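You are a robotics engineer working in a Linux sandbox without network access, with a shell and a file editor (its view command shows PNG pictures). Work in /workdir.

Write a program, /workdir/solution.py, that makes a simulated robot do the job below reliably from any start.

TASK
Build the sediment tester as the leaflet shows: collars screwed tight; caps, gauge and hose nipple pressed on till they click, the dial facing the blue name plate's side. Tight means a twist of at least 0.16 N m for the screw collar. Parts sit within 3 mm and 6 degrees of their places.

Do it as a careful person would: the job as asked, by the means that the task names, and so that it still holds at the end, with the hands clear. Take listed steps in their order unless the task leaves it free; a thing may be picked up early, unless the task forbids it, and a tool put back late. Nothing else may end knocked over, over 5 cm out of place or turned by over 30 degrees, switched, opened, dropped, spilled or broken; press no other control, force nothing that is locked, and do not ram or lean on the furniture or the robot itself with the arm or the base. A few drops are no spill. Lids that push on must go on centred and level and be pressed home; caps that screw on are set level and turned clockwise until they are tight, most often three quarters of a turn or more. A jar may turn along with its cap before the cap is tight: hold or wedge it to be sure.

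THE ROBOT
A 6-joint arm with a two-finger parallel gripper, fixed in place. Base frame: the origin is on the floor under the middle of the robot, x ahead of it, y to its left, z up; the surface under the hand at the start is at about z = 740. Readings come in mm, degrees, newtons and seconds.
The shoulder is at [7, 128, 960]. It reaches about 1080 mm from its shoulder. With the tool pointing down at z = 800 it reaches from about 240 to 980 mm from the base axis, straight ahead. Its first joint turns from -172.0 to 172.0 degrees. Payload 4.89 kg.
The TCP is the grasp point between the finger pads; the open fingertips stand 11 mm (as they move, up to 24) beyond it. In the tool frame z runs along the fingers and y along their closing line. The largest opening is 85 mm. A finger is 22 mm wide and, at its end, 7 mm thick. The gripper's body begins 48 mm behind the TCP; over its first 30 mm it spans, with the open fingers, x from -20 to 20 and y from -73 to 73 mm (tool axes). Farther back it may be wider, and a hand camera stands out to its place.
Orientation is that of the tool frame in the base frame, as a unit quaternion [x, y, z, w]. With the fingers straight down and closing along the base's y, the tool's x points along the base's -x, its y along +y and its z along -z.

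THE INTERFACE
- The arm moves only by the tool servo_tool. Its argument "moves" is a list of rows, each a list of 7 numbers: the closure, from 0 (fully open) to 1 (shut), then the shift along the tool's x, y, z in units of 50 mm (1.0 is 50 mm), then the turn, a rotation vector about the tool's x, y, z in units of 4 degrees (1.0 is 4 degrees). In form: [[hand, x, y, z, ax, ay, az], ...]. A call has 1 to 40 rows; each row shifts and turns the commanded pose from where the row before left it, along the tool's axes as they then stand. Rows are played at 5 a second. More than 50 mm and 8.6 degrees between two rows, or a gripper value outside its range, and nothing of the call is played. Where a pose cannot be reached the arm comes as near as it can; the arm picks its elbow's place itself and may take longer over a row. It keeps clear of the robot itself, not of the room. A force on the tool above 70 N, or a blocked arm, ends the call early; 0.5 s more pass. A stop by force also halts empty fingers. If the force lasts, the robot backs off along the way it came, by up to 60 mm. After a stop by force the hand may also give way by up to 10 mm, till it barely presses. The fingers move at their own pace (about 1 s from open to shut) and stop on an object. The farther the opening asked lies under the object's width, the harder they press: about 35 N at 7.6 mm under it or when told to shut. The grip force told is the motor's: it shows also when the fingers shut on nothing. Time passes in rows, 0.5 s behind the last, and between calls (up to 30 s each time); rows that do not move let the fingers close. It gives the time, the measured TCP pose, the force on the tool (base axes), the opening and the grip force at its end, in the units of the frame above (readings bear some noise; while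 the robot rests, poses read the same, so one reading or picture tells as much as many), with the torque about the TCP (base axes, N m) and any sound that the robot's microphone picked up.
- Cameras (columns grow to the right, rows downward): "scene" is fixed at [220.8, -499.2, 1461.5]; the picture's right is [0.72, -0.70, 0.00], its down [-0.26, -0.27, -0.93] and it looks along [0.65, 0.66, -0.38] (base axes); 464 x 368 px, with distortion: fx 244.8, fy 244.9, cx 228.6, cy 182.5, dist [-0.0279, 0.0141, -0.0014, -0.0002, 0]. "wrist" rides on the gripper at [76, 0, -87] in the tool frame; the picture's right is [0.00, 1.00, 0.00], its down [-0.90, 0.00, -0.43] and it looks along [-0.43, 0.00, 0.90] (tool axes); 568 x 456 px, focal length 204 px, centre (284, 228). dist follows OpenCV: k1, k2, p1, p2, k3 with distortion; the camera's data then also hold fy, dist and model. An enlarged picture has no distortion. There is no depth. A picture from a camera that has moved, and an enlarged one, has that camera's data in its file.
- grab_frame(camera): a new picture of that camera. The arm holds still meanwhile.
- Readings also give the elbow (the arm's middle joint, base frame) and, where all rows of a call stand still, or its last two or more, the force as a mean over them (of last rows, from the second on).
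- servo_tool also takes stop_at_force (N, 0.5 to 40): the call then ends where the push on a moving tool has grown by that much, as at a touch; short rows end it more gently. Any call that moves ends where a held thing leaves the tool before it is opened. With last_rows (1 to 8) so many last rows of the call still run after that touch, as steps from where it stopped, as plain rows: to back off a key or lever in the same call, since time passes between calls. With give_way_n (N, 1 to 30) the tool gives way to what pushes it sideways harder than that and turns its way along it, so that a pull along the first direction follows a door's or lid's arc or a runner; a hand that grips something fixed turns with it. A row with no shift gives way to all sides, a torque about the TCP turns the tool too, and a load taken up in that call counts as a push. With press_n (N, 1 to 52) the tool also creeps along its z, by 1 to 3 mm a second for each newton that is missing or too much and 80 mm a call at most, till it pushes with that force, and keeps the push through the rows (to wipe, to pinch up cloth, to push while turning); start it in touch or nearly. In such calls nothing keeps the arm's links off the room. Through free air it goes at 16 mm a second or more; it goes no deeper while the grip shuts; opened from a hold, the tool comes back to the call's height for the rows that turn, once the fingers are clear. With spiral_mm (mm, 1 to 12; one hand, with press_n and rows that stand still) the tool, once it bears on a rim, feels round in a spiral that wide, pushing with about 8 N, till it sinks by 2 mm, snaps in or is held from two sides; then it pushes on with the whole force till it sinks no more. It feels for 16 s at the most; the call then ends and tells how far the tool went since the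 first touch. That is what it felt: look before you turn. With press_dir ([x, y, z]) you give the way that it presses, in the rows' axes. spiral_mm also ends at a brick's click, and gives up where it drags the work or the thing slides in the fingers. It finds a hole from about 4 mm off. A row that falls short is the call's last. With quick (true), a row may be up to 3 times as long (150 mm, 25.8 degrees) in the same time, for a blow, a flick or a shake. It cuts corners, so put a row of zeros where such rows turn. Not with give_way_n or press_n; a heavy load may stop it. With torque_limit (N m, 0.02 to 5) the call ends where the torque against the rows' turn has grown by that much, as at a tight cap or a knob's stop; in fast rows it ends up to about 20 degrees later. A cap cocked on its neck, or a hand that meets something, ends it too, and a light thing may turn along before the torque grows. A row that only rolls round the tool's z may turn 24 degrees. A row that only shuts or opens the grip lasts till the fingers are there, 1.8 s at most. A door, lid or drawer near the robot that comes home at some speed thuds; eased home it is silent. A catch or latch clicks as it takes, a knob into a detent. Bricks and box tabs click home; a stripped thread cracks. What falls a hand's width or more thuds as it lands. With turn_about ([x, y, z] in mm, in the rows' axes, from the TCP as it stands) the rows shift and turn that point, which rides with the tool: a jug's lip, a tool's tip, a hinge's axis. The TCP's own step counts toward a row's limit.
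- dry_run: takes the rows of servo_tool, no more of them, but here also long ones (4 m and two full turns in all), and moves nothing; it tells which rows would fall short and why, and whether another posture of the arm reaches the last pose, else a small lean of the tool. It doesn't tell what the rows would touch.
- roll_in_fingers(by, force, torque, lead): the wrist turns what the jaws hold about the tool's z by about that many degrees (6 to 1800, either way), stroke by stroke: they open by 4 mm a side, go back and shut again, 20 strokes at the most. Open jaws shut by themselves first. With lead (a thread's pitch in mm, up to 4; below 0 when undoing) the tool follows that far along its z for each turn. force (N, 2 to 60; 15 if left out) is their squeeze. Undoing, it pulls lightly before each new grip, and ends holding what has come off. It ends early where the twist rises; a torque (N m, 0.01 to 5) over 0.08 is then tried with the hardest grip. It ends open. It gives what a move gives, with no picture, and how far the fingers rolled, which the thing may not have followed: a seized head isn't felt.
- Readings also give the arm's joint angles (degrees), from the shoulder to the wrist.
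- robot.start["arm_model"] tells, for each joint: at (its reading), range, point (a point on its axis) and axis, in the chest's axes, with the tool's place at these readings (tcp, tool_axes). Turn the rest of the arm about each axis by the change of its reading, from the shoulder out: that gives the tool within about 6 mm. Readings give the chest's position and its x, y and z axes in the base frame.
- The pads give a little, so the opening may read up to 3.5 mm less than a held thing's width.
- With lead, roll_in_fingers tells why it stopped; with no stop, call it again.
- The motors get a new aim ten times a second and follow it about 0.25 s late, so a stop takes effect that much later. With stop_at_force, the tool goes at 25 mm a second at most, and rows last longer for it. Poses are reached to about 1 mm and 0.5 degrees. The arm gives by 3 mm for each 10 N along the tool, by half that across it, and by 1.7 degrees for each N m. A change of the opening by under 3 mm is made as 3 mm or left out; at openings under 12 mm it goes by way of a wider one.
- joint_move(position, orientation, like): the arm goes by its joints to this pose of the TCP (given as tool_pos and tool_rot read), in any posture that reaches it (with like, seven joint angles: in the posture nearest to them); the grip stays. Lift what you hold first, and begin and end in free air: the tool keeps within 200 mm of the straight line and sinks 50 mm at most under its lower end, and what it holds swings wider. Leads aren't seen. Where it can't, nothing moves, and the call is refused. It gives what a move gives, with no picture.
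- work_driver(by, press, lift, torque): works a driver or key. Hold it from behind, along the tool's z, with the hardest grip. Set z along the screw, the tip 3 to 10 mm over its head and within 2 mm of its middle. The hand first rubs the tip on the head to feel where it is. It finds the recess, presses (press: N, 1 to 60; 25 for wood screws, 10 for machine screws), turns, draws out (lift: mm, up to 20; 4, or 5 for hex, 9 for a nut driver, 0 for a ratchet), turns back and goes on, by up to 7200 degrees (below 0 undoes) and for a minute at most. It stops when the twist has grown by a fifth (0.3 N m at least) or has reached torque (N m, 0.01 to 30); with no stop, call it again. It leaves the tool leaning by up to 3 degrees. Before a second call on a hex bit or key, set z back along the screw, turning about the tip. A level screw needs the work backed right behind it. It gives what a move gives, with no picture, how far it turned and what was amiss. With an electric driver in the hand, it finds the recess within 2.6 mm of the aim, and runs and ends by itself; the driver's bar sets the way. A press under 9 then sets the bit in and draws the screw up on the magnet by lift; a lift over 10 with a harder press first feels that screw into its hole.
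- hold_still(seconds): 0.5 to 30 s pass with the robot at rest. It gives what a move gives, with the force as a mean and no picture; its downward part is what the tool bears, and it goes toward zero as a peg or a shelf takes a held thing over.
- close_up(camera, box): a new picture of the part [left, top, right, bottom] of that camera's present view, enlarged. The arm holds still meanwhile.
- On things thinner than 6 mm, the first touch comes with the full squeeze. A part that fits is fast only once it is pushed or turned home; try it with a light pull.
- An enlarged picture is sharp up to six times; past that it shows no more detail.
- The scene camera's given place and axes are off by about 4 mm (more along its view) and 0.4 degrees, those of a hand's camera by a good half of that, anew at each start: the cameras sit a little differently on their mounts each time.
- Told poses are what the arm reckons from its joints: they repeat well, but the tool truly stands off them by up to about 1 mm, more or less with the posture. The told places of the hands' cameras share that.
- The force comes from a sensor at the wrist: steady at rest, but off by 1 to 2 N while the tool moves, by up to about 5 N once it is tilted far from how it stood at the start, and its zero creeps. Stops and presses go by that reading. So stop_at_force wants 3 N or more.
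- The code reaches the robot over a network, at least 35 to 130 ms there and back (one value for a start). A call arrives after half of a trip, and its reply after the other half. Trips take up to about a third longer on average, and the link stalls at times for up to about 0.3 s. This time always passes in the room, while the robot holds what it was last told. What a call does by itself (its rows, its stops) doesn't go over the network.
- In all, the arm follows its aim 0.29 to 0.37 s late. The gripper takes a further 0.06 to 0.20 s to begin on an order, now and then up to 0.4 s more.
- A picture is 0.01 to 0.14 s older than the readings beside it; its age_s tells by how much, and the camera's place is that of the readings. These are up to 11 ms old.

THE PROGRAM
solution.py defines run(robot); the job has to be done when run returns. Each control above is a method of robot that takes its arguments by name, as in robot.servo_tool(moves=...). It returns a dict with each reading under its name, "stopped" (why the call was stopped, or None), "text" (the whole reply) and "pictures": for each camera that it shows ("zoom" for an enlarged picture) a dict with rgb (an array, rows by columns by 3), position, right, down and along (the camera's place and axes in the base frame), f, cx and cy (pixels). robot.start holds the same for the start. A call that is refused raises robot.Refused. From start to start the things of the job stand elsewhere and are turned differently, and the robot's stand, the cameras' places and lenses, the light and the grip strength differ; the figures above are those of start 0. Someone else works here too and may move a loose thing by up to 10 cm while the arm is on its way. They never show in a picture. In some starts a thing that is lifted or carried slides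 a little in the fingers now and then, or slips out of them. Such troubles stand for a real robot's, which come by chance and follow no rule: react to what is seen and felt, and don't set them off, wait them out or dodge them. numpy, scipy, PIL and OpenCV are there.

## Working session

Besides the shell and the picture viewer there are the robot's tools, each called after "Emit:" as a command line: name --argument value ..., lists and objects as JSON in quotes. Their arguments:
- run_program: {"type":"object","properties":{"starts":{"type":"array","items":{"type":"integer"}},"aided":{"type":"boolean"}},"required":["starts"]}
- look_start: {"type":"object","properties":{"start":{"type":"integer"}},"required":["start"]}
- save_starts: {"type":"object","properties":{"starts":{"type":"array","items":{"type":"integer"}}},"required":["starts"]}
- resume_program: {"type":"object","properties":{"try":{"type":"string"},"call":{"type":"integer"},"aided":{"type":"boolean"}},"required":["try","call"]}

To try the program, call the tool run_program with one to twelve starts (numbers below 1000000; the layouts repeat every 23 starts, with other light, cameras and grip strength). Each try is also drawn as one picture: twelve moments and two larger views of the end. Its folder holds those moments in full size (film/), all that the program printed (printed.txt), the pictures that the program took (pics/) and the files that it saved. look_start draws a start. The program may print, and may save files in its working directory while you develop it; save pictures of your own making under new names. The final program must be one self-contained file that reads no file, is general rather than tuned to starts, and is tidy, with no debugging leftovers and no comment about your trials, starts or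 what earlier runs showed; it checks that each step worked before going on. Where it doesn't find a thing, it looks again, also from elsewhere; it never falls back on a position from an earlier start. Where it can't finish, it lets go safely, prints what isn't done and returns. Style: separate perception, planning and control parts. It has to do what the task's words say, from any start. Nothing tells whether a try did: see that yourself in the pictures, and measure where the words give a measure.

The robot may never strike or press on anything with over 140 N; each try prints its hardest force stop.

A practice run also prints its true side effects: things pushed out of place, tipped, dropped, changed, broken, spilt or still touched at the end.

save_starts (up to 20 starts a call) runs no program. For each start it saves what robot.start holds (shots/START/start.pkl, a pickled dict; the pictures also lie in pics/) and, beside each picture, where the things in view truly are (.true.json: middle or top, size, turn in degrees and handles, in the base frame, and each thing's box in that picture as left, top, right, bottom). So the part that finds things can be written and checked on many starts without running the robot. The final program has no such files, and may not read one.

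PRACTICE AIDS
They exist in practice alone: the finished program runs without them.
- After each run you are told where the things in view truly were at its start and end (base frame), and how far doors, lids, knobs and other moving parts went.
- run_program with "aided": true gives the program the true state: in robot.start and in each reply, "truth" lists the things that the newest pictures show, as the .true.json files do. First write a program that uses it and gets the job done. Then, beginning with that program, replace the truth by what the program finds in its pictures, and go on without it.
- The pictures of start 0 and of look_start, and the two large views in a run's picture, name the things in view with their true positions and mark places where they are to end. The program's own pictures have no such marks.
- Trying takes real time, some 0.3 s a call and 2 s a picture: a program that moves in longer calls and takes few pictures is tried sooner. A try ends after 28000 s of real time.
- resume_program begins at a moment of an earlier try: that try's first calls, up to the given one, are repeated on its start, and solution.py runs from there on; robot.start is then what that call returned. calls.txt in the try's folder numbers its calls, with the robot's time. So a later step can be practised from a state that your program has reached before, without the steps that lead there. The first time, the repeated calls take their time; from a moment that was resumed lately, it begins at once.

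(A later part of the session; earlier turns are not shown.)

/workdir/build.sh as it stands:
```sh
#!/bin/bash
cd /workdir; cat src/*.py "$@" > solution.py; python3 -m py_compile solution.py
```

```bash
cd /workdir && cat src/60*.py
```

```text
# =============================================================================
# The job
# =============================================================================

class Surveyor:
    """Takes the camera round the bench and keeps the scene up to date.

    clutter are spots that turned out to be nothing, upsets the points where parts were lost. Once it is wary,
    parts may lie in any pose, and each find is checked from two sides. Each vain search makes it less strict.
    """

    HEIGHT, LOW, FIELD = 415.0, 340.0, 640.0
    HINTED, PLAIN = 0.35, 0.44
    FAINT, DOUBTFUL, LIKELY, CERTAIN = 0.15, 0.25, 0.3, 0.55

    def __init__(self, pilot):
        self.pilot, self.camera, self.scene = pilot, pilot.camera, pilot.scene
        self.clutter, self.upsets, self.blanks, self.wary = [], [], [], False
        self.strictness = 1.0

    def overview(self, point, height=HEIGHT):
        """A picture of the bench around a point, or None where the arm cannot get."""
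        point = np.array([point[0], point[1], self.scene.bench])
        tools = [tool_down(point, bearing(point - self.pilot.linkage.base) + yaw) for yaw in (-15, 0, 15)]
        for slant in (10, 18, 26, 34):
            if self.pilot.go_to_see(point, [height / np.cos(np.radians(slant))], [slant], tools):
                return self.camera.view(point, self.FIELD * height / self.HEIGHT)
        return None

    def find_fixtures(self):
        """Sweeps over the bench, from the middle outward, till both boards and the manifold are found."""
        base, scene = self.pilot.linkage.base, self.scene
        scene.things = []
        for radius, swing in itertools.product((700, 520), (0, 22, 44, -22, 66, -44, 88)):
            view = self.overview(base + radius * heading(swing))
            for guess in find_fixtures(view, scene, self.HINTED) if view else []:
                view = self.overview(guess.middle)
                for thing in find_fixtures(view, scene, self.PLAIN) if view else []:
                    if norm(thing.middle - guess.middle) < 50:
                        if not scene.things or thing.kind is FUNNEL_BOARD:
                            self.camera.error = self.camera.error @ depth_error(view, thing)
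                        scene.grey = bench_grey(view) if not scene.things or thing.kind is MANIFOLD else scene.grey
                        scene.add(thing)
            if not scene.missing(FIXTURES):
                return
        raise Trouble("cannot find the " + " or the ".join(kind.name for kind in scene.missing(FIXTURES)))

    def check_fixture(self, view, fixture):
        """Notes where a board or the manifold stands now."""
        found, merit = find_fixture(view, fixture.kind, self.scene)
        if merit > self.PLAIN:
            pose = max((found.pose @ turn(Z, yaw) for yaw in range(0, 360, 90)), key=lambda way: way[:3, 0] @ fixture.pose[:3, 0])
            if norm((pose - fixture.pose)[:2] * [120, 0, 0, 1]) > 6:
                self.scene.move_fixture(fixture, pose)
        if not self.scene.seats or fixture.kind in BOARDS:
            level = placed(fixture.pose, [*fixture.pose[:2, 3], self.scene.bench])
            fixture.pose = fit_model([view], fixture.kind.model, level, LEVEL_FIT, reach=6).pose

    def next_spot(self, view, hue, tried, changed=False):
        """The most promising point of an overview for an unknown part of this hue; or None."""
        best, best_merit = None, 0.0
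        for merit, pixel, spot_hue in find_spots(view, self.scene, changed):
            point = view.at_height(pixel, self.scene.bench + 20)
            merit *= 0.4 ** sum(norm(point - other) < 20 for other in self.clutter)
            if (spot_hue == hue and merit > best_merit and norm(pixel - view.size / 2) < 0.45 * view.size[1]
                    and all(norm(point - other) > 15 for other in tried)):
                best, best_merit = point, merit
        return best

    def guesses(self, view, point, kinds):
        """The missing parts of these kinds that a close picture may show about a point; as (merit, thing), best first."""
        ray, kinds = (view.eye, point - view.eye), self.scene.missing(kinds)
        finds = [find for propped in range(1 + self.wary) for find in identify(view, ray, kinds, self.scene, bool(propped))]
        finds.sort(key=lambda find: -find[0])
        return [find for find in finds if find[0] > max(self.strictness * self.DOUBTFUL, 0.6 * finds[0][0])]

    def leaves_doubt(self, finds):
        (merit, thing), *others = finds
        crowded = any(norm(other.middle - thing.middle) < 35 for other in self.scene.of(*PARTS))
        return merit < self.CERTAIN or thing.kind is GAUGE or crowded or any(other > 0.8 * merit for other, _ in others)

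    def confirm(self, first, finds):
        """Looks at a find from a second side. Notes and returns the part that explains both pictures, if one does."""
        scene, things = self.scene, [thing for _, thing in finds]
        point = things[0].middle
        if not self.pilot.go_to_see(point, (230, 280, 330), (25, 10), besides=first.eye):
            return None
        second = self.camera.view(point, 130)
        finds = cross_check(things, first, second, scene)
        if all(merit < self.CERTAIN for merit, _ in finds):
            kinds = [kind for kind in PARTS if kind.hue == things[0].kind.hue]
            finds += cross_check([thing for _, thing in self.guesses(second, point, kinds)], second, first, scene)
        merit, thing = max(finds, key=lambda find: find[0], default=(0, None))
        if merit < self.strictness * self.LIKELY:
            return None
        scene.add(thing)
        return thing

    def search(self, view, changed=False):
        """Enlarges the spots of an overview one by one, then checks the finds that leave a doubt."""
        scene, doubtful = self.scene, []
        for hue in (*HUES, None):
            kinds, tried, misses = [kind for kind in PARTS if kind.hue == hue], [], 0
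            while scene.missing(kinds) and misses < (2 if hue else 4):
                point = self.next_spot(view, hue, tried, changed)
                if point is None:
                    break
                tried.append(point)
                close_view = self.camera.view(point, 130)
                finds = self.guesses(close_view, point, kinds)
                if not finds:
                    self.clutter.append(point)
                    misses += 1
                elif self.wary or self.leaves_doubt(finds):
                    scene.things.append(finds[0][1])
                    doubtful.append((point, close_view, finds))
                else:
                    scene.add(finds[0][1])
        scene.bare = np.vstack([scene.bare, find_bare_bench(view, scene)])
        for point, close_view, finds in doubtful:
            scene.things.remove(finds[0][1])
            if not self.confirm(close_view, finds):
                self.clutter.append(point)

    def scan(self, point, height=HEIGHT):
        """Looks around a point: at a fixture that stands there, and for missing parts."""
        view = self.overview(point, height)
        if view is not None:
            for fixture in self.scene.of(*FIXTURES):
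                if norm(fixture.pose[:2, 3] - point[:2]) < 20:
                    self.check_fixture(view, fixture)
            self.search(view)

    def photograph_manifold(self):
        """Takes pictures of the bare manifold from both sides, against which a part that falls on it will show."""
        manifold, self.blanks = self.scene.of(MANIFOLD)[0], []
        for side in (-90, 90):
            tools = [tool_down(manifold.middle, bearing(manifold.pose[:3, 0]) + side + swing) for swing in (-15, 0, 15)]
            if self.pilot.go_to_see(manifold.middle, [self.HEIGHT], (16, 22), tools):
                self.blanks.append((self.camera.view(manifold.middle, 520), manifold.pose))

    def scan_manifold(self):
        manifold = self.scene.of(MANIFOLD)[0]
        for blank, pose in self.blanks:
            motion = manifold.pose @ inverse(pose)
            if self.scene.missing() and self.pilot.reach(motion @ blank.tool):
                view = self.camera.view(manifold.middle, 520)
                self.search(view, changes(view, blank, motion, self.scene.bench + 20))

    def study(self, point):
        """Looks closely for a missing part at a point, or on whatever lies below it."""
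        scene = self.scene
        point = np.array([*point[:2], 10 + max(height for height, _ in scene.tops((point, -Z), scene.things))])
        if self.pilot.go_to_see(point, (230, 280, 330), (0, 12, 24)):
            view = self.camera.view(point, 130)
            finds = self.guesses(view, point, PARTS)
            thing = finds and self.confirm(view, finds)
            if thing:
                thing.trusted = norm(flat(thing.middle - point)) < 3

    def find_perched_pad(self, point):
        """A pad that lies in its place on the board, near a point; or None."""
        scene, view, tried = self.scene, self.overview(point), []
        for _ in range(8 if view else 0):
            tried.append(self.next_spot(view, None, tried))
            if tried[-1] is None:
                break
            for merit, thing in self.guesses(self.camera.view(tried[-1], 130), tried[-1], [PAD, SUPPORT])[:1]:
                if merit > self.LIKELY and thing.kind is PAD and scene.is_perched(thing):
                    return thing
        return None

    def calibrate(self):
        """Finds the error of the camera's told pose, and the bench's height, from views all round a pad."""
        pilot, scene = self.pilot, self.scene
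        for attempt in range(5):
            pad = self.find_perched_pad(scene.of(PAD_BOARD)[0].middle + 30 * attempt * heading(120 * attempt))
            if pad is None:
                continue
            outward, views = bearing(pad.middle - pilot.linkage.base), []
            for yaw, lean, slant in ((0, 25, 28), (0, -25, 25), (-90, 0, 0), (-90, 0, 36), (0, 0, 0), (80, 0, 36), (80, 0, 0)):
                tools = [tool_down(pad.middle, outward + yaw + swing, lean) for swing in (-15, 0, 15)]
                if pilot.go_to_see(pad.middle, [175], [slant], tools):
                    views.append(self.camera.view(pad.middle, 65))
            error, pose, misfit = camera_error(views, PAD.model, pad.pose)
            bench = pose[2, 3] - PAD.perch - BOARD_TOP
            if misfit < 1.5 and abs(bench - scene.bench) < 6:
                self.camera.error, scene.bench = self.camera.error @ error, bench
                return
        raise Trouble("cannot calibrate the camera on a pad")

    def find_parts(self, kinds=PARTS):
        """Looks over the boards and the manifold, then in ever wider rings, till no part of these kinds is missing."""
        scene = self.scene
        if self.wary:
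            self.check_loose_parts()
        for reach, height in ((0, self.HEIGHT), (150, self.LOW), (280, self.HEIGHT)):
            for kind, side in itertools.product(FIXTURES, (0, 90, 180, 270) if reach else (0,)):
                if scene.missing(kinds):
                    self.scan(carry(scene.of(kind)[0].pose, reach * heading(side)), height)
            if self.wary and not reach:
                self.scan_manifold()
        self.strictness = 0.8 * self.strictness if scene.missing(kinds) and self.wary else 1.0
        self.wary |= bool(scene.missing(kinds))

    def sight(self, thing):
        """Looks from where the hand is whether a loose part still lies about there, and notes its pose."""
        scene, view = self.scene, self.camera.view(thing.middle, 130)
        neighbours = scene.near(thing.middle, [thing])
        spread = np.minimum(freedom(thing), (4, 4, 0.5, 1.5, 1.5, 2 if thing.propped else 8))
        found = Thing(thing.kind, refit(view, thing, neighbours, 5, spread))
        if likeness(view, found, neighbours, scene.grey) > self.LIKELY:
            thing.pose = found.pose
        elif not thing.trusted:
            self.lose(thing)
            raise Trouble("it is no longer where it was")

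    def check_loose_parts(self):
        """Looks whether the other loose parts still lie where they did; one that fell may have knocked them away."""
        for thing in self.scene.loose(*PARTS):
            if self.pilot.go_to_see(thing.middle, (230, 280, 330), (10, 25)):
                with contextlib.suppress(Trouble):
                    self.sight(thing)

    def lose(self, thing):
        """Notes that a part has to be found again, about where it was last."""
        self.scene.things.remove(thing)
        if thing.seat:
            thing.seat.vacate()
        self.upsets.append(thing.middle)
        self.wary = True

    def find_again(self):
        """Looks for lost parts where they were lost, then all round there."""
        scene = self.scene
        while self.upsets:
            point = self.upsets.pop()
            nearest = scene.fixture_at(point)
            steps = [(self.study, point), (self.scan, nearest.middle), (self.scan, point, self.LOW)]
            if nearest.kind is MANIFOLD:
                steps += [(self.scan_manifold,)] + [(self.study, seat.pose[:3, 3]) for seat in scene.seats if seat.kind is SUPPORT]
            steps += [(self.scan, point + 130 * heading(side), self.LOW) for side in (0, 120, 240)]
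            known = len(scene.of(*PARTS))
            for step, *arguments in steps:
                if scene.missing() and len(scene.of(*PARTS)) == known:
                    step(*arguments)
        scene.note_seated()

    def survey(self):
        self.find_fixtures()
        self.calibrate()
        self.scan(self.scene.of(MANIFOLD)[0].middle)
        self.photograph_manifold()
        self.scene.seats = seats_on(self.scene.of(MANIFOLD)[0])
        self.find_parts()
```

```bash
cd /workdir && ./build.sh && wc solution.py && cp solution.py /workdir/dev/clean_1840.py && cat src/70*.py
```

```text
  2508  15393 126838 solution.py


SQUEEZE = 14.0


class Handler:
    """Takes parts up and sets them down."""

    SEEN, BORNE_OUT, SLACK = 0.25, 0.35, 4.0

    def __init__(self, pilot, planner, surveyor):
        self.pilot, self.planner, self.surveyor = pilot, planner, surveyor
        self.arm, self.camera, self.scene = pilot.arm, pilot.camera, pilot.scene
        self.transfer = None

    def approach(self, tool):
        """Brings the fingers in along their own line, feeling for anything in the way."""
        self.pilot.move([backed(tool, 35), backed(tool, 7)], step=5, rest=0, stop_at_force=7)
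        self.pilot.move([tool], step=2, stop_at_force=5)

    def withdraw(self, opening):
        self.arm.grip(opening)
        self.pilot.carried = None
        self.pilot.move([backed(self.arm.aim, 12), backed(self.arm.aim)], step=13, rest=2)

    def nip(self, thing, width):
        """Catches a flat pad with the fingers' corners on the top that it lies on. Returns its pose in the tool frame."""
        arm = self.arm
        for under in (2, 2.6, 1.5) * 2:
            arm.grip(width + 4.5)
            arm.touch(-7 * Z, 3, step=0.6)
            arm.grip(width - under)
            held = inverse(arm.pose) @ thing.pose
            arm.follow([shifted(arm.aim, 4 * Z)], step=1)
            if arm.squeeze > 1.5:
                break
        return held

    def take(self, transfer):
        """Takes a part up as planned. Returns False if it lies otherwise than the plan supposed."""
        pilot, arm, thing, width = self.pilot, self.arm, transfer.thing, transfer.grip.width
        planned, thing.pose = transfer.take.tool, transfer.take.tool @ transfer.held
        self.planner.tried.append(planned)
        pilot.go(backed(planned), transfer.take.opening)
        self.surveyor.sight(thing)
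        tool = thing.pose @ inverse(transfer.held)
        gap = pilot.room(thing).clearance([tool], transfer.take.opening)[0]
        if norm(tool[:3, 3] - planned[:3, 3]) > 4 or norm(rotation_between(tool, planned)) > 6 or gap < 0.3:
            self.planner.tried.pop()
            return False
        self.approach(tool)
        if isinstance(transfer.grip, Nip):
            pilot.held = self.nip(thing, width)
        else:
            arm.grip(width - (3 if thing.kind is PAD else SQUEEZE))
            pilot.held = inverse(arm.pose) @ thing.pose
        if not arm.holds or abs(arm.opening + 1 - width) > 4:
            self.surveyor.lose(thing)
            raise Trouble("the fingers do not close on it")
        pilot.carried, self.transfer = thing, transfer
        thing.propped = thing.trusted = arm.clicked = False
        pilot.move([shifted(arm.aim, LIFT * Z)], step=7, rest=0)
        return True

    def fit_base(self, seat, views, reach):
        """The pose of what a seat's part goes onto, and how well the first of the views bears it out."""
        base = seat.base
        company = [thing for thing in seat.stack.values() if thing is not base and base.kind is SUPPORT]
        neighbours = self.scene.near(base.top, [base, *company, self.pilot.carried, *self.scene.of(*FIXTURES)])
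        return find_standing(views, base, blockers_of(neighbours), reach, 2.0 if seat.kind is COLLAR else 0.5, company)

    def look_at_base(self, seat, tool):
        """Fixes the pose of what a seat's part goes onto, if possible with the hand turned as tool is. Returns the view."""
        base, site = seat.base, seat.site
        for tools in ([tool], None):
            if self.pilot.go_to_see(base.top, (160, 200, 250), (20, 8), tools):
                view = self.camera.view(base.top, 75)
                pose, merit = self.fit_base(seat, [view], 6)
                if merit > self.BORNE_OUT:
                    base.pose = pose
                    if seat.kind is COLLAR and norm(pose[:2, 3] - site.pose[:2, 3]) > 1.5:
                        site.pose = placed(site.pose, [*pose[:2, 3], site.pose[2, 3]])
                    return view
        if base.seat and base is list(seat.stack.values())[-1]:
            self.surveyor.lose(base)
        self.surveyor.scan(self.scene.fixture_at(base.top).middle)
        raise Trouble("cannot make out the %s" % base.kind.name)

    def hover(self, goal, base_view):
        """Brings the held part over its goal and looks how it lies in the fingers. Returns the goal as it then is."""
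        pilot, places, kind = self.pilot, self.transfer.places, self.pilot.carried.kind
        seat = places.seat
        for _ in range(4):
            goal = placed(goal, seat.release[:3, 3]) if seat else goal
            pilot.go(shifted(goal @ inverse(pilot.held), places.rise * Z))
            view = self.camera.view(carry(self.arm.pose @ pilot.held, kind.model.middle) - 10 * Z, kind.model.span + 45)
            before, (held, merit) = pilot.held, find_in_hand(view, kind, pilot.held)
            pilot.held = held if merit > self.SEEN else before
            if norm(pilot.held[:3, 3] - before[:3, 3]) < 3 and norm(rotation_between(pilot.held, before)) < 4:
                if seat:
                    view.hiders = [(kind.model, view.tool @ pilot.held)]
                    seat.base.pose = self.fit_base(seat, [base_view, view], 1)[0]
                return placed(goal, seat.release[:3, 3]) if seat else goal
            stop = plan_leave(pilot.room(), pilot.held, self.transfer.grip.width, places)
            if stop is None:
                break
            goal, self.transfer.leave = stop.tool @ pilot.held, stop
        raise Trouble("it has slid too far in the fingers")

    def height_over(self, goal):
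        return carry(self.arm.pose, self.pilot.held[:3, 3])[2] - goal[2, 3]

    def lower(self, goal, entry, drift):
        """Lets the held part down by feel, drifting sideways. Returns whether it came to rest at about its goal.

        A stem that stops short feels round for its hole.
        """
        pilot, arm, seat = self.pilot, self.arm, self.transfer.places.seat
        above = shifted(goal, (entry + 2) * Z) @ inverse(pilot.held)
        touched = not arm.follow([above], step=5, rest=0, stop_at_force=7)
        if not touched:
            arm.settle(above, pilot.held[:3, 3])
            touched = arm.touch(drift - (entry + 11) * Z)
        pilot.check_hold()
        if not touched:
            self.scene.bare = self.scene.bare[np.linalg.norm(self.scene.bare - goal[:3, 3], axis=1) > 90]
            raise Trouble("there is nothing under it")
        height = self.height_over(goal)
        if height < self.SLACK or not seat or seat.kind not in STEMMED:
            return height < self.SLACK
        touched_at = arm.position
        arm.feel_down()
        pilot.check_hold()
        sunk = -self.SLACK < self.height_over(goal) < max(self.SLACK, height - 0.7 * entry)
        if not sunk or norm(flat(arm.position - touched_at)) > 4.3:
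            return False
        pilot.held = inverse(arm.pose) @ placed(arm.pose @ pilot.held, seat.pose[:3, 3])
        return True

    def leave(self, base_view):
        """Sets the held part down as planned and lets go."""
        pilot, arm, transfer = self.pilot, self.arm, self.transfer
        thing, seat, goal = transfer.thing, transfer.places.seat, transfer.leave.tool @ transfer.held
        for attempt in range(5):
            goal = self.hover(goal, base_view)
            aim = shifted(goal, 0.1 * (attempt + 5) * (attempt > 1) * heading(137 * attempt))
            drift = flat(seat.site.pose[:3, 3] - goal[:3, 3]) if seat and seat.kind is COLLAR else np.zeros(3)
            if self.lower(aim, seat.fitting.entry if seat else 4, drift):
                thing.pose = arm.pose @ pilot.held
                if thing.kind is PAD:
                    arm.grip(transfer.grip.width + 1.5)
                return self.withdraw(transfer.leave.opening)
            height = (goal @ inverse(pilot.held))[2, 3] + transfer.places.rise
            pilot.move([placed(arm.aim, [*arm.aim[:2, 3], height])], step=8, rest=0)
        raise Trouble("it does not go down into its place")

    def move(self, transfer):
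        """Carries out a transfer. Returns False if it has to be planned anew."""
        seat = transfer.places.seat
        base_view = seat and self.look_at_base(seat, transfer.leave.tool)
        if not self.take(transfer):
            return False
        self.leave(base_view)
        return True

    def put_back(self):
        """Sets the held part down where it was taken."""
        pilot, arm, thing, home = self.pilot, self.arm, self.pilot.carried, self.transfer.take
        arm.follow([shifted(arm.aim, LIFT * Z)], step=7)
        pilot.check_hold()
        pilot.go(shifted(home.tool, LIFT * Z))
        arm.touch(-(LIFT + 2) * Z)
        thing.pose = arm.pose @ pilot.held
        self.surveyor.lose(thing)
        self.withdraw(home.opening)

    def free_hand(self):
        """After a step has failed: puts back a part that is still held, or notes that it has slipped; and backs away."""
        pilot, arm, thing = self.pilot, self.arm, self.pilot.carried
        arm.rest(1.0)
        if thing is not None and arm.holds:
            return self.put_back()
        if thing is not None:
            thing.pose, pilot.carried = arm.pose @ pilot.held, None
            self.surveyor.lose(thing)
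        if arm.holds:
            arm.grip(arm.opening + 8)
        room = pilot.room()
        if room.clearance([arm.aim], arm.opening)[0] < 20 or thing is not None:
            ways = [backed(arm.aim), shifted(arm.aim, STAND_OFF * Z)]
            gaps = room.clearance([blend(arm.aim, way, 0.3) for way in ways], arm.opening)
            arm.follow([ways[int(np.argmax(gaps))]], step=13, stop_at_force=15)


class Assembler:
    """Fills the seats one after another, checking each step and trying again where one fails."""

    TRIES = 16

    def __init__(self, robot):
        self.scene = Scene()
        self.pilot = Pilot(robot, self.scene)
        self.arm, self.camera = self.pilot.arm, self.pilot.camera
        self.surveyor, self.planner = Surveyor(self.pilot), Planner(self.scene, self.pilot.linkage)
        self.handler = Handler(self.pilot, self.planner, self.surveyor)
        self.troubled = False

    def inspect(self, seat):
        """Looks how a seat's part sits, at a gauge's face; if it is gone or askew, it has to be found again."""
        scene, part = self.scene, seat.part
        if part.kind is GAUGE:
            tools = [tool_down(part.middle, bearing(part.pose[:3, 1]) + yaw) for yaw in (-25, 0, 25, 155, 180, 205)]
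            self.pilot.go_to_see(part.middle, (220, 270), (35, 28), tools)
        view, neighbours = self.camera.view(part.middle, part.kind.model.span + 35), scene.near(part.middle, [part])
        blockers = blockers_of([thing for thing in neighbours if thing.kind is not MANIFOLD])
        part.pose = find_standing([view], part, blockers, 3, 0.7 if part.kind is PAD else 2.0)[0]
        if likeness(view, part, neighbours, scene.grey) < Surveyor.FAINT or not seat.holds(part):
            self.surveyor.lose(part)
            raise Trouble("it does not sit in its place")

    def move_part(self, seat):
        """Moves a loose part into the seat, or else to where it can be taken better."""
        transfer = self.planner.next_transfer(seat)
        if transfer is None:
            for thing in self.scene.loose(seat.kind):
                self.surveyor.lose(thing)
            raise Trouble("none lies where it can be taken")
        if not self.handler.move(transfer):
            return
        if transfer.places.final:
            seat.fill(transfer.thing)
            if seat.kind is PAD:
                seat.part.pose = seat.pose
            self.inspect(seat)
        elif not transfer.places.seat:
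            self.surveyor.lose(transfer.thing)

    def upright_tool(self, thing, point, opening, yaws=range(0, 360, 15)):
        """The handiest tool pose that has the fingertips straight down at a point on a fitted part."""
        tools = np.array([tool_down(point + fingertip(opening) * Z, yaw) for yaw in yaws])
        stop = best_stop(self.pilot.room(thing), tools, stop_costs(self.pilot.linkage, tools, STAND_OFF), opening, LIFT, 25)
        if stop is None:
            raise Trouble("there is no room for the hand")
        return stop.tool

    def centre_pad(self, seat):
        """Draws a pad that lies on its support's rim into the recess, with a light touch of the shut fingers."""
        pilot, arm, pad = self.pilot, self.arm, seat.part
        for _ in range(3):
            miss = flat(seat.pose[:3, 3] - pad.pose[:3, 3])
            if norm(miss) < 1.0:
                return
            tool = self.upright_tool(pad, pad.top + 5 * Z, 0)
            pilot.go(backed(tool, 20), 0)
            pilot.move([tool], step=6)
            arm.touch(-9 * Z, 3, step=0.6)
            arm.follow([shifted(arm.aim, miss + 0.3 * unit(miss))], step=0.5)
            pilot.move([backed(arm.aim, 4), backed(arm.aim, 70)], step=13, rest=2)
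            self.inspect(seat)

    def tighten(self, seat):
        """Screws a collar down stroke by stroke, then by small steps till the twist shows that it is tight."""
        pilot, arm, collar = self.pilot, self.arm, seat.part
        width, opening = 55.5, 63.0
        axis = seat.site.pose[:2, 3]
        for stroke in range(7):
            tool = tool_down([*axis, collar.top[2] - 5.5 + fingertip(width)], 0)
            tool = pilot.linkage.rolled(tool, -150)
            if stroke:
                roll = pilot.linkage.roll(arm.aim)
                pilot.move([pilot.linkage.rolled(tool, angle) for angle in np.linspace(roll, -150, 5)], swing=7.5)
            else:
                pilot.go(backed(tool), opening)
                self.handler.approach(tool)
            arm.grip(width - SQUEEZE)
            if not arm.holds:
                raise Trouble("the fingers miss the collar")
            height, running = arm.position[2], True
            while running and pilot.linkage.roll(arm.pose) < 100:
                running = arm.follow([arm.aim @ turn(Z, 60)], swing=8, press_n=5, torque_limit=0.25)
            while not running and arm.twist < 0.28 and pilot.linkage.roll(arm.pose) < 160:
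                arm.follow([arm.aim @ turn(Z, 3)], swing=3)
            twist = arm.twist
            collar.pose = shifted(collar.pose, (arm.position[2] - height) * Z)
            arm.grip(opening)
            arm.aim = arm.pose.copy()
            if twist >= 0.28:
                pilot.move([backed(arm.aim, 70)], step=13, rest=2)
                self.inspect(seat)
                if collar.pose[2, 3] > seat.pose[2, 3] - 4:
                    raise Trouble("it binds before it is down")
                seat.base.pose = placed(seat.site.pose, [*axis, seat.base.pose[2, 3]])
                return
        raise Trouble("it does not get tight")

    def turn_true(self, seat):
        """Takes the gauge by its faces and turns it in its port till the dial faces the name plate's side."""
        pilot, arm, gauge = self.pilot, self.arm, seat.part
        yaw = bearing(gauge.pose[:3, 0])
        tool = self.upright_tool(gauge, carry(gauge.pose, 27 * Z), 18, [yaw, yaw + 180])
        pilot.go(backed(tool), 30)
        self.handler.approach(tool)
        arm.grip(18 - SQUEEZE)
        if not arm.holds:
            raise Trouble("the fingers miss the gauge")
        upright = with_axis(gauge.pose[:3, 3], Z, gauge.pose[:3, 0])
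        gauge.pose = placed(seat.pose, [*seat.pose[:2, 3], gauge.pose[2, 3]])
        arm.follow([gauge.pose @ inverse(upright) @ tool], swing=3, stop_at_force=20)
        self.handler.withdraw(30)

    def press_home(self, seat):
        """Pushes a part down with the shut fingers till it clicks, and feels how high it then stands."""
        pilot, arm, part = self.pilot, self.arm, seat.part
        top = np.array([*part.top[:2], seat.pose[2, 3] + part.kind.top])
        yaws = bearing(seat.pose[:3, 0]) + np.arange(0, 360, 180 if part.kind is GAUGE else 15)
        tool = self.upright_tool(part, top, 0, yaws)
        pilot.go(backed(tool, 25), 0)
        for force in (26, 38):
            pilot.move([backed(tool, 7)], step=6)
            arm.touch(-30 * Z, force)
            pilot.move([backed(tool, 4)], step=4)
            arm.touch(-9 * Z, 3, step=0.6)
            proud = arm.position[2] - tool[2, 3]
            if proud < -3:
                self.surveyor.lose(part)
                raise Trouble("the fingers do not meet it")
            if arm.clicked or proud < 0.7:
                pilot.move([backed(tool)], step=13, rest=2)
                part.pose = placed(part.pose, seat.pose[:3, 3])
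                return self.inspect(seat)
        raise Trouble("it does not click")

    def fasten(self, seat):
        if seat.kind is PAD:
            self.centre_pad(seat)
        if seat.kind is COLLAR:
            self.tighten(seat)
        if seat.kind is GAUGE:
            self.turn_true(seat)
        if seat.kind in PUSH_FITS:
            self.press_home(seat)
        if seat.kind is GAUGE and angle_between(seat.part.pose[:3, 0], seat.pose[:3, 0]) > 4:
            raise Trouble("its dial looks to the side")

    def fill(self, seat):
        """One more go at a seat."""
        self.surveyor.find_again()
        if seat.part is None and not self.scene.loose(seat.kind):
            self.surveyor.find_parts([seat.kind])
            self.scene.note_seated()
            if seat.part is None and not self.scene.loose(seat.kind):
                seat.tries += self.TRIES // 3
                raise Trouble("cannot find one")
        if seat.part is None:
            self.move_part(seat)
        if seat.part is not None:
            self.fasten(seat)
            seat.done = True

    def rise(self):
        """Takes the hand straight up, well clear of everything."""
        top = placed(self.arm.aim, [*self.arm.position[:2], self.scene.bench + 330])
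        self.arm.follow([self.pilot.linkage.within_reach(top)], step=25)

    def prepare(self):
        self.rise()
        self.surveyor.survey()

    def attempt(self, name, step, *arguments):
        """Does a step, first getting the hand free if the last one has failed."""
        try:
            if self.troubled:
                self.handler.free_hand()
            self.troubled = False
            step(*arguments)
        except (Trouble, self.arm.robot.Refused) as trouble:
            print("%s: %s" % (name, trouble))
            self.troubled = True

    def build(self):
        """Works through the seats till all are filled or one of them fails again and again."""
        for _ in range(3):
            if not self.scene.seats:
                self.attempt("survey", self.prepare)
        while self.scene.open_seats and self.scene.open_seats[0].tries < self.TRIES:
            seat = self.scene.open_seats[0]
            seat.tries += 1
            self.attempt(seat.kind.name, self.fill, seat)

    def review(self):
        """A last look at each part that was pressed on; one that is not seen in its place counts as not fitted."""
        for seat in self.scene.seats[::-1]:
            part = seat.part
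            if seat.done and seat.kind in PUSH_FITS and self.pilot.go_to_see(part.middle, (300, 360), (10, 20)):
                seat.done = find_standing([self.camera.view(part.middle, 110)], part, (), 5, 2.0)[1] > Surveyor.FAINT

    def finish(self):
        """Looks the tester over, and leaves the hand empty and clear of it."""
        self.attempt("last look", self.review)
        self.attempt("backing away", self.rise)
        if self.arm.holds:
            self.arm.grip(self.arm.opening + 12)


def run(robot):
    assembler = Assembler(robot)
    assembler.build()
    assembler.finish()
    scene = assembler.scene
    left = [seat.kind.name for seat in scene.open_seats] if scene.seats else [kind.name for kind in PARTS]
    print("Not fitted: %s." % ", ".join(left) if left else "The tester is built.")
```

```bash
cd /workdir && sed -n 1,135p src/30*.py
```

```text
def camera_error(views, model, pose):
    """The error of the camera's told pose, from views of one upright thing; with the thing's place and the misfit."""
    sights = []
    for view in views:
        fit = fit_model([view], model, slide_to_edges(view, model, pose, 9)[0], np.array([9, 9, 9, 0.01, 0.01, 0.01]))
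        if fit.support > 0.6:
            sights.append((view.pose, carry(inverse(view.pose), fit.pose[:3, 3])))

    def error_of(x):
        return frame(x[:3], Rotation.from_rotvec(x[3:6], degrees=True).as_matrix())

    def misfits(x):
        gaps = [x[:3] / 3, x[3:6] / 0.3, x[9:] / 0.003]
        for camera, seen in sights:
            gap = carry(inverse(camera @ error_of(x)), pose[:3, 3] + x[6:9]) - seen * (1 + x[9])
            gaps.append(gap @ with_axis((0, 0, 0), seen)[:3, :3] / (0.12, 0.12, 0.45))
        return np.concatenate(gaps)

    if len(sights) < max(6, len(views) - 1):
        return np.eye(4), pose, np.inf
    found = least_squares(misfits, np.zeros(10), x_scale="jac")
    return error_of(found.x), shifted(pose, found.x[6:9]), float(np.sqrt(np.mean(found.fun ** 2)))


def edge_support(view, model, pose, blockers=()):
    """The pixels and normals of a model's edges in a picture, and how clearly each shows there, from 0 to 1."""
    points, normals = visible_edges(view, model, pose, blockers)
    pixels = view.project(carry(pose, points))
    if len(points) < 5:
        return pixels, normals, np.zeros(len(points))
    gap, strength = match_edges(view, pixels, normals, 2.0)
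    return pixels, normals, strength / (strength + 2) * np.exp(-(gap / 1.5) ** 2)


def edge_merit(view, model, pose, blockers=()):
    """How clearly the picture shows the model's edges, from 0 to 1."""
    support = edge_support(view, model, pose, blockers)[2]
    return float(support.sum()) / max(len(support), 15)


def outline(view, points, margin=0.0):
    """The mask of the picture's part that a convex thing covers, with a margin in mm."""
    mask = np.zeros(view.rgb.shape[:2], np.uint8)
    if (carry(inverse(view.pose), points)[:, 2] > 20).all():
        hull = cv2.convexHull(np.round(view.project(points)).astype(np.int32))
        cv2.fillConvexPoly(mask, hull, 1)
        cv2.polylines(mask, [hull], True, 1, max(1, int(2 * margin * view.scale(points.mean(0)))))
    return mask > 0


def find_rectangles(view, length, width, z, count=3):
    """The likeliest poses of a rectangle that lies level at a height."""
    cell, side = 2.5, 480
    tone = cv2.GaussianBlur(np.sqrt(view.rgb.astype(np.float32).mean(2) + 10) * 22, (0, 0), 0.8)
    tone[view.covered] = np.nan
    centre = view.at_height(view.size / 2, z)
    lens = np.array([[view.f, 0, view.centre[0]], [0, view.f, view.centre[1]], [0, 0, 1]]) @ inverse(view.pose)[:3]
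    halves = [int(round(size / cell / 2)) for size in (length, width)]
    found = []
    for yaw in range(0, 180, 2):
        plane = frame(centre) @ turn(Z, yaw) @ frame((-cell * side / 2, -cell * side / 2, 0))
        to_picture = lens @ plane[:, [0, 1, 3]] * [cell, cell, 1]
        level = cv2.warpPerspective(tone, to_picture, (side, side), flags=cv2.INTER_LINEAR | cv2.WARP_INVERSE_MAP,
                                    borderValue=np.nan)
        slopes = [np.nan_to_num(np.abs(cv2.Sobel(level, cv2.CV_32F, dx, 1 - dx, scale=1 / 8))) for dx in (1, 0)]
        merit = 1.0
        for axis in (0, 1):
            edge = np.maximum(slopes[axis] - 2 * slopes[1 - axis], 0)
            run = 2 * halves[1 - axis]
            edge = cv2.blur(edge / (edge + 2), (run, 1) if axis else (1, run)) + 0.02
            merit = merit * np.roll(edge, halves[axis], 1 - axis) * np.roll(edge, -halves[axis], 1 - axis)
        row, col = np.unravel_index(merit.argmax(), merit.shape)
        found.append((merit[row, col], plane @ frame((cell * col, cell * row, 0))))
    poses = []
    for _, pose in sorted(found, key=lambda f: -f[0]):
        if len(poses) < count and all(norm(pose[:3, 3] - other[:3, 3]) > 15 for other in poses):
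            poses.append(pose)
    return poses


def silhouette(view, things, margin=0.0):
    """The mask of the picture's part that things cover, with a margin in mm."""
    mask = np.zeros(view.rgb.shape[:2], bool)
    for thing in things:
        for block in thing.blocks:
            mask |= outline(view, block.corners(), margin)
    return mask


def colour_masks(rgb, grey, boost=1.0):
    """Which of the colours are of each named sort, given the bench's grey; with a boost, pale hues count too."""
    r, g, b = np.moveaxis((rgb + 6) / (grey + 6), -1, 0) ** boost
    masks = {"green": (g > 1.35 * r) & (g > 1.25 * b), "blue": (b > 1.55 * r) & (b > 1.15 * g),
             "amber": (r > 1.35 * b) & (g > 1.2 * b)}
    neutral = ~(masks["green"] | masks["blue"] | masks["amber"])
    return {**masks, "grey": neutral, "pale": neutral & (g > 0.7), "white": neutral & (g > 0.9)}


def bench_grey(view):
    return np.median(view.smooth[~view.covered][::7], 0)


LEVEL_FIT, ROUGH_FIT = np.array([8, 8, 0.5, 0.05, 0.05, 3]), np.array([8, 8, 4, 0.4, 0.4, 3])


def find_fixture(view, kind, scene):
    """A board or the manifold where the view shows it best, with the merit of the match."""
    plate = kind.blocks[0]
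    top = 2 * plate.half[2]
    best, best_merit = None, 0.0
    for pose in find_rectangles(view, *(2 * plate.half[:2]), scene.bench + top):
        if any(norm(pose[:2, 3] - other.pose[:2, 3]) < 120 for other in scene.of(*FIXTURES) if other.kind is not kind):
            continue
        pose = fit_model([view], kind.model, shifted(pose, -top * Z), ROUGH_FIT, reach=6).pose
        if kind is MANIFOLD:
            ways = [pose, pose @ turn(Z, 180)]
            colours = [view.sample(view.project(carry(way, NAME_PLATE))) + 6 for way in ways]
            blue = [np.percentile(c[:, 2] / c[:, 0], 70) for c in colours]
            pose, plausible = ways[int(np.argmax(blue))], max(blue) > 1.12 * min(blue)
        else:
            rim = np.array([a + share * (b - a) for a, b in kind.model.lines[:4] for share in np.linspace(0.1, 0.9, 9)])
            inner, outer = (view.sample(view.project(carry(pose, rim * [k, k, 1]))).mean(1) for k in (0.95, 1.35))
            plausible = np.median(inner / outer) < 0.92
        sides = [edge_merit(view, Model([], [line]), pose) for line in kind.model.lines[:4]]
        merit = np.prod(sides) ** 0.25
        if plausible and merit > best_merit:
            best, best_merit = Thing(kind, with_axis((*pose[:2, 3], scene.bench), Z, pose[:3, 0])), merit
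    return best, best_merit


def depth_error(view, fixture):
    """How much farther along its view the camera sits than told, by the size at which a fixture on the bench shows."""
    pose = fixture.pose
```

```bash
cd /workdir && cat src/20*.py; grep -n "BOARD\|MANIFOLD" src/10*.py
```

```text
# =============================================================================
# Perception
# =============================================================================

FAN = 12


class View:
    """One picture with its camera's pose (x right, y down, z along the view).

    hiders are the models, with their poses, of what the hand carried in front of the camera.
    """

    def __init__(self, rgb, pose, f, cx, cy, tool=None, opening=85.0):
        self.rgb, self.pose, self.f = rgb, pose, f
        self.centre = np.array([cx, cy]) - 0.5
        self.tool, self.opening, self.hiders = tool, opening, []
        self.eye = pose[:3, 3]
        self.size = np.array(rgb.shape[1::-1])
        self.smooth = cv2.GaussianBlur(rgb.astype(np.float32), (0, 0), 0.9)
        self._slopes, self._edge_maps = {}, {}

    def project(self, points):
        local = carry(inverse(self.pose), points)
        return self.f * local[..., :2] / np.maximum(local[..., 2:], 1.0) + self.centre

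    def rays(self, pixels):
        xy = (np.asarray(pixels, float) - self.centre) / self.f
        return np.concatenate([xy, np.ones_like(xy[..., :1])], -1) @ self.pose[:3, :3].T

    def at_height(self, pixels, z):
        rays = self.rays(pixels)
        return self.eye + rays * (z - self.eye[2]) / np.minimum(rays[..., 2:], -1e-3)

    def scale(self, point):
        """Pixels to the millimetre at a point."""
        return self.f / max((point - self.eye) @ self.pose[:3, 2], 1.0)

    def shows(self, pixels, border=2):
        return ((pixels >= border) & (pixels <= self.size - 1 - border)).all(-1)

    def sample(self, pixels, image=None):
        pixels = np.asarray(pixels, np.float32)
        grid = pixels if pixels.ndim == 3 else pixels[None]
        values = cv2.remap(self.smooth if image is None else image, grid[..., 0], grid[..., 1], cv2.INTER_LINEAR,
                           borderMode=cv2.BORDER_REPLICATE)
        return values if pixels.ndim == 3 else values[0]

    def slopes(self, blur):
        """Brightness slopes of the three colours along x and y, on a square-root scale."""
        if blur not in self._slopes:
            tone = cv2.GaussianBlur(np.sqrt(self.rgb.astype(np.float32) + 10) * 22, (0, 0), blur)
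            self._slopes[blur] = [cv2.Sobel(tone, cv2.CV_32F, dx, 1 - dx, scale=blur / 8) for dx in (1, 0)]
        return self._slopes[blur]

    def edge_strength(self, pixels, normals, blur):
        """How much of an edge runs across the normals at the pixels (a grid of rows by columns)."""
        gx, gy = (self.sample(pixels, g) for g in self.slopes(blur))
        nx, ny = normals[:, None, 0:1], normals[:, None, 1:2]
        across = np.sqrt(((gx * nx + gy * ny) ** 2).mean(-1))
        along = np.sqrt(((gy * nx - gx * ny) ** 2).mean(-1))
        return np.maximum(across - along, 0)

    def crisp(self):
        """The strength of each pixel's edge, less the slopes of soft shadows, and twice its normal's angle."""
        fine, soft = (np.sqrt(sum(g ** 2 for g in self.slopes(blur)).mean(2)) / blur for blur in (1.0, 3.0))
        gx, gy = self.slopes(1.0)
        return np.maximum(fine - soft, 0), np.arctan2((2 * gx * gy).sum(2), (gx ** 2 - gy ** 2).sum(2))

    def edge_maps(self, play):
        """For each of a fan of normals, how clear an edge lies within play pixels of each pixel, from 0 to 1."""
        if play not in self._edge_maps:
            strength, angle = self.crisp
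            disc, maps = cv2.getStructuringElement(cv2.MORPH_ELLIPSE, (2 * play + 1,) * 2), []
            for way in np.arange(FAN) * 2 * np.pi / FAN:
                edges = strength / (strength + 1.5) * np.maximum(np.cos(angle - way), 0) ** 2
                maps.append(cv2.GaussianBlur(cv2.dilate(edges.astype(np.float32), disc), (0, 0), 0.6 + 0.5 * play))
            self._edge_maps[play] = np.pad(np.array(maps)[:, 1:-1, 1:-1], ((0, 0), (1, 1), (1, 1)))
        return self._edge_maps[play]

    def behind_hand(self, points):
        """Which points the gripper hides."""
        if self.tool is None:
            return np.zeros(points.shape[:-1], bool)
        to_tool = inverse(self.tool)
        eye, local = carry(to_tool, self.eye), carry(to_tool, points)
        hidden = np.zeros(local.shape[:-1], bool)
        for low, high in hand_boxes(self.opening):
            with np.errstate(divide="ignore", invalid="ignore"):
                t0, t1 = (low - eye) / (local - eye), (high - eye) / (local - eye)
            enter, leave = np.minimum(t0, t1).max(-1), np.maximum(t0, t1).min(-1)
            hidden |= (enter < leave) & (enter < 1) & (leave > 0)
        return hidden

    def covered(self):
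        """The mask of the pixels that the gripper covers."""
        grid = np.stack(np.meshgrid(*(np.arange(2, n, 4) for n in self.size)), -1)
        mask = cv2.dilate(self.behind_hand(self.eye + 300 * self.rays(grid)).astype(np.uint8), np.ones((5, 5), np.uint8))
        return cv2.resize(mask, tuple(int(n) for n in self.size), interpolation=cv2.INTER_NEAREST) > 0


class Fit:
    """A model's pose in pictures; support is the share of its edges that the pictures bear out."""

    def __init__(self, pose, support, dots=0):
        self.pose, self.support, self.dots = pose, support, dots


RAY_STEPS = np.concatenate([np.arange(0.7, 12, 0.7), np.arange(12, 90, 1.8)])


def in_sight(view, model, pose, points, blockers):
    """Which of a model's points the view shows, past the hand, the model itself and other (model, pose) pairs."""
    world = carry(pose, points)
    shown = view.shows(view.project(world), 4) & ~view.behind_hand(world)
    sight = points[shown, None] + RAY_STEPS[:, None] * unit(carry(inverse(pose), view.eye) - points[shown])[:, None]
    hidden = model.contains(sight).any(1)
    for other, other_pose in [*blockers, *view.hiders]:
        hidden |= other.contains(carry(inverse(other_pose) @ pose, sight)).any(1)
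    shown[shown] = ~hidden
    return shown


def visible_edges(view, model, pose, blockers=()):
    """Model-frame points of the edges that the view shows, with their normals in the picture."""
    spacing = float(np.clip(7 / view.scale(pose[:3, 3]), 0.6, 4))
    points, tangents = model.edges(carry(inverse(pose), view.eye), spacing)
    shown = in_sight(view, model, pose, points, blockers)
    points, tangents = points[shown], tangents[shown]
    along = unit(view.project(carry(pose, points + 0.1 * tangents)) - view.project(carry(pose, points)))
    return points, along[:, ::-1] * [-1, 1]


def match_edges(view, pixels, normals, reach):
    """Offset along each normal to the likeliest edge within reach, and that edge's strength."""
    offsets = np.linspace(-reach - 1, reach + 1, int(4 * min(reach + 1, 12)) + 1)
    blur = 1.0 if reach < 8 else 1.8
    strength = view.edge_strength(pixels[:, None] + offsets[:, None] * normals[:, None], normals, blur)
    before, middle, after = strength[:, :-2], strength[:, 1:-1], strength[:, 2:]
    merit = np.where((middle >= before) & (middle > after), middle ** 0.5 * np.exp(-(offsets[1:-1] / reach) ** 2), 0)
    best = merit.argmax(1)
    before, middle, after = (a[np.arange(len(best)), best] for a in (before, middle, after))
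    fraction = np.clip(0.5 * (after - before) / np.maximum(2 * middle - before - after, 1e-6), -0.5, 0.5)
    return offsets[1:-1][best] + fraction * (offsets[1] - offsets[0]), np.where(merit.max(1) > 0, middle, 0)


def dark_marks(view, scale, floor=10):
    """How much darker than their surroundings the pixels of narrow marks are, from 0 to 1."""
    grey = view.smooth.mean(2)
    size = 2 * int(1.4 * scale) + 3
    around = cv2.morphologyEx(grey, cv2.MORPH_CLOSE, cv2.getStructuringElement(cv2.MORPH_ELLIPSE, (size, size)))
    return (around - grey) / (around + floor)


def find_dots(view, scale):
    """Centres of the dark specks that have the size of a screen's holes."""
    depth = dark_marks(view, scale)
    _, _, stats, centres = cv2.connectedComponentsWithStats((depth > (0.3 if scale > 2.5 else 0.15)).astype(np.uint8))
    area, extent = stats[1:, 4] / scale ** 2, stats[1:, 2:4].max(1) / scale
    return centres[1:][(area > 0.35) & (area < 5.5) & (extent < 3.4)]


def match_dots(view, model, pose, dots):
    """Each dot with the nearest point of the model's rings: points, picture normals and offsets."""
    to_model = inverse(pose)
    eye, rays = carry(to_model, view.eye), view.rays(dots) @ to_model[:3, :3].T
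    if not len(dots) or not len(model.dots) or eye[2] < model.dots[0, 1] + 10:
        return np.zeros((0, 3)), np.zeros((0, 2)), np.zeros(0)
    height = model.dots[0, 1]
    spots = (eye + rays * (height - eye[2]) / rays[:, 2:]) * [1, 1, 0]
    gaps = np.abs(np.linalg.norm(spots, axis=1)[:, None] - model.dots[:, 0])
    keep = gaps.min(1) < 1.6
    outward = unit(spots[keep])
    points = outward * model.dots[gaps.argmin(1)[keep], :1] + height * Z
    pixels = view.project(carry(pose, points))
    normals = unit(view.project(carry(pose, points + 0.1 * np.cross(Z, outward))) - pixels)[:, ::-1] * [-1, 1]
    return points, normals, ((dots[keep] - pixels) * normals).sum(1)


def best_shift(view, model, pose, shifts, step, blockers=()):
    """The pose, moved by that one of the shifts (step mm apart) at which its edges fit best, and its merit."""
    points, normals = visible_edges(view, model, pose, blockers)
    if len(points) < 10:
        return pose, 0.0
    pick = slice(None, None, max(1, len(points) // 130))
    ways = np.round(np.arctan2(normals[pick, 1], normals[pick, 0]) * FAN / np.pi).astype(int) % FAN
    weights = 1 / np.sqrt(np.bincount(ways)[ways] + 2)
    pixels = np.clip(view.project(carry(pose, points[pick])[:, None] + shifts) + 0.5, 0, view.size - 1).astype(int)
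    maps = view.edge_maps(min(int(0.5 * step * view.scale(pose[:3, 3])), 4))
    merit = weights @ maps[ways[:, None], pixels[..., 1], pixels[..., 0]] / weights.sum()
    return shifted(pose, shifts[merit.argmax()]), float(merit.max())


def slide_to_edges(view, model, pose, reach, blockers=(), normal=None, steps=14):
    """The pose, slid across the view (or in the plane with this normal) to where its edges fit best, and its merit."""
    plane = with_axis((0, 0, 0), pose[:3, 3] - view.eye if normal is None else normal)
    step = max(reach / steps, 1 / view.scale(pose[:3, 3]))
    ticks = np.arange(-int(reach / step), int(reach / step) + 1) * step
    shifts = (ticks[:, None, None] * plane[:3, 0] + ticks[:, None] * plane[:3, 1]).reshape(-1, 3)
    return best_shift(view, model, pose, shifts, step, blockers)


def fit_model(views, model, pose, spread, axes=None, blockers=(), reach=1.2, anchor=None, pivot=(0, 0, 0)):
    """Pulls the model's edges onto those of the pictures.

    spread tells how far the model may shift (mm) and turn (degrees, about the pivot) from the anchor
    pose along and about the given axes; reach is how far (mm) edges are looked for at first.
    """
    axes = np.eye(3) if axes is None else axes[:3, :3]
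    anchor = pose if anchor is None else anchor
    stiffness = 1 / np.concatenate([spread[:3], np.radians(spread[3:])]) ** 2
    dots = [find_dots(v, v.scale(pose[:3, 3])) if len(model.dots) else None for v in views]
    borne, total, dot_count = 0, 0, 0
    for share in (1, 0.7, 0.45, 0.25, 0, 0):
        centre = carry(pose, pivot)
        rows, gaps, weights, widths = [], [], [], []
        borne, total, dot_count = 0, 0, 0
        for view, specks in zip(views, dots):
            span = max(2.0, share * reach * view.scale(centre))
            points, normals = visible_edges(view, model, pose, blockers)
            if len(points) < 5:
                continue
            gap, strength = match_edges(view, view.project(carry(pose, points)), normals, span)
            weight = np.clip((strength - 0.5) / 4, 0, 1)
            borne, total = borne + int(((strength > 0.9) & (np.abs(gap) < 1.5)).sum()), total + len(gap)
            if specks is not None and share < 0.5:
                more, more_normals, more_gap = match_dots(view, model, pose, specks)
                points, normals = np.vstack([points, more]), np.vstack([normals, more_normals])
                gap, weight = np.concatenate([gap, more_gap]), np.concatenate([weight, np.full(len(more), 4.0)])
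                dot_count += int((np.abs(more_gap) < max(1.0, 0.3 * view.scale(centre))).sum())
            world = carry(pose, points)
            pixels = view.project(world)
            pull = np.stack([((view.project(world + 0.01 * a) - pixels) * normals).sum(1) * 100 for a in np.eye(3)], 1)
            rows.append(np.hstack([pull @ axes, np.cross(world - centre, pull) @ axes]))
            gaps.append(gap)
            weights.append(weight)
            widths.append(np.full(len(gap), max(0.6, span / 3)))
        if not rows:
            break
        rows, gaps, weights, widths = np.vstack(rows), *map(np.concatenate, (gaps, weights, widths))
        drift = np.concatenate([(centre - carry(anchor, pivot)) @ axes,
                                Rotation.from_matrix(pose[:3, :3] @ anchor[:3, :3].T).as_rotvec() @ axes])
        step = np.zeros(6)
        for _ in range(6):
            w = weights / (1 + ((gaps - rows @ step) / widths) ** 2) / (8 * widths ** 2)
            step = np.linalg.solve(rows.T @ (w[:, None] * rows) + np.diag(stiffness), rows.T @ (w * gaps) - stiffness * drift)
        swing = frame(rotation=Rotation.from_rotvec(axes @ step[3:]).as_matrix())
        pose = frame(centre + axes @ step[:3]) @ swing @ frame(-centre) @ pose
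    return Fit(pose, borne / max(total, 30), dot_count)
204:    top, foot = (rectangle(-length / 2, length / 2, -width / 2, width / 2, z) for z in (BOARD_TOP, 0))
205:    block = box(length, width, 0, BOARD_TOP)
263:BENCH_HEIGHT, BOARD_TOP = 740.0, 20.0
264:PAD_BOARD, FUNNEL_BOARD = board("pad board", 218, 210), board("funnel board", 250, 210)
268:HOLES = [frame((x, -72.3, BOARD_TOP)) for x in (-50, 40)]
279:MANIFOLD = Kind(
288:BOARDS = (PAD_BOARD, FUNNEL_BOARD)
289:FIXTURES = (*BOARDS, MANIFOLD)
```

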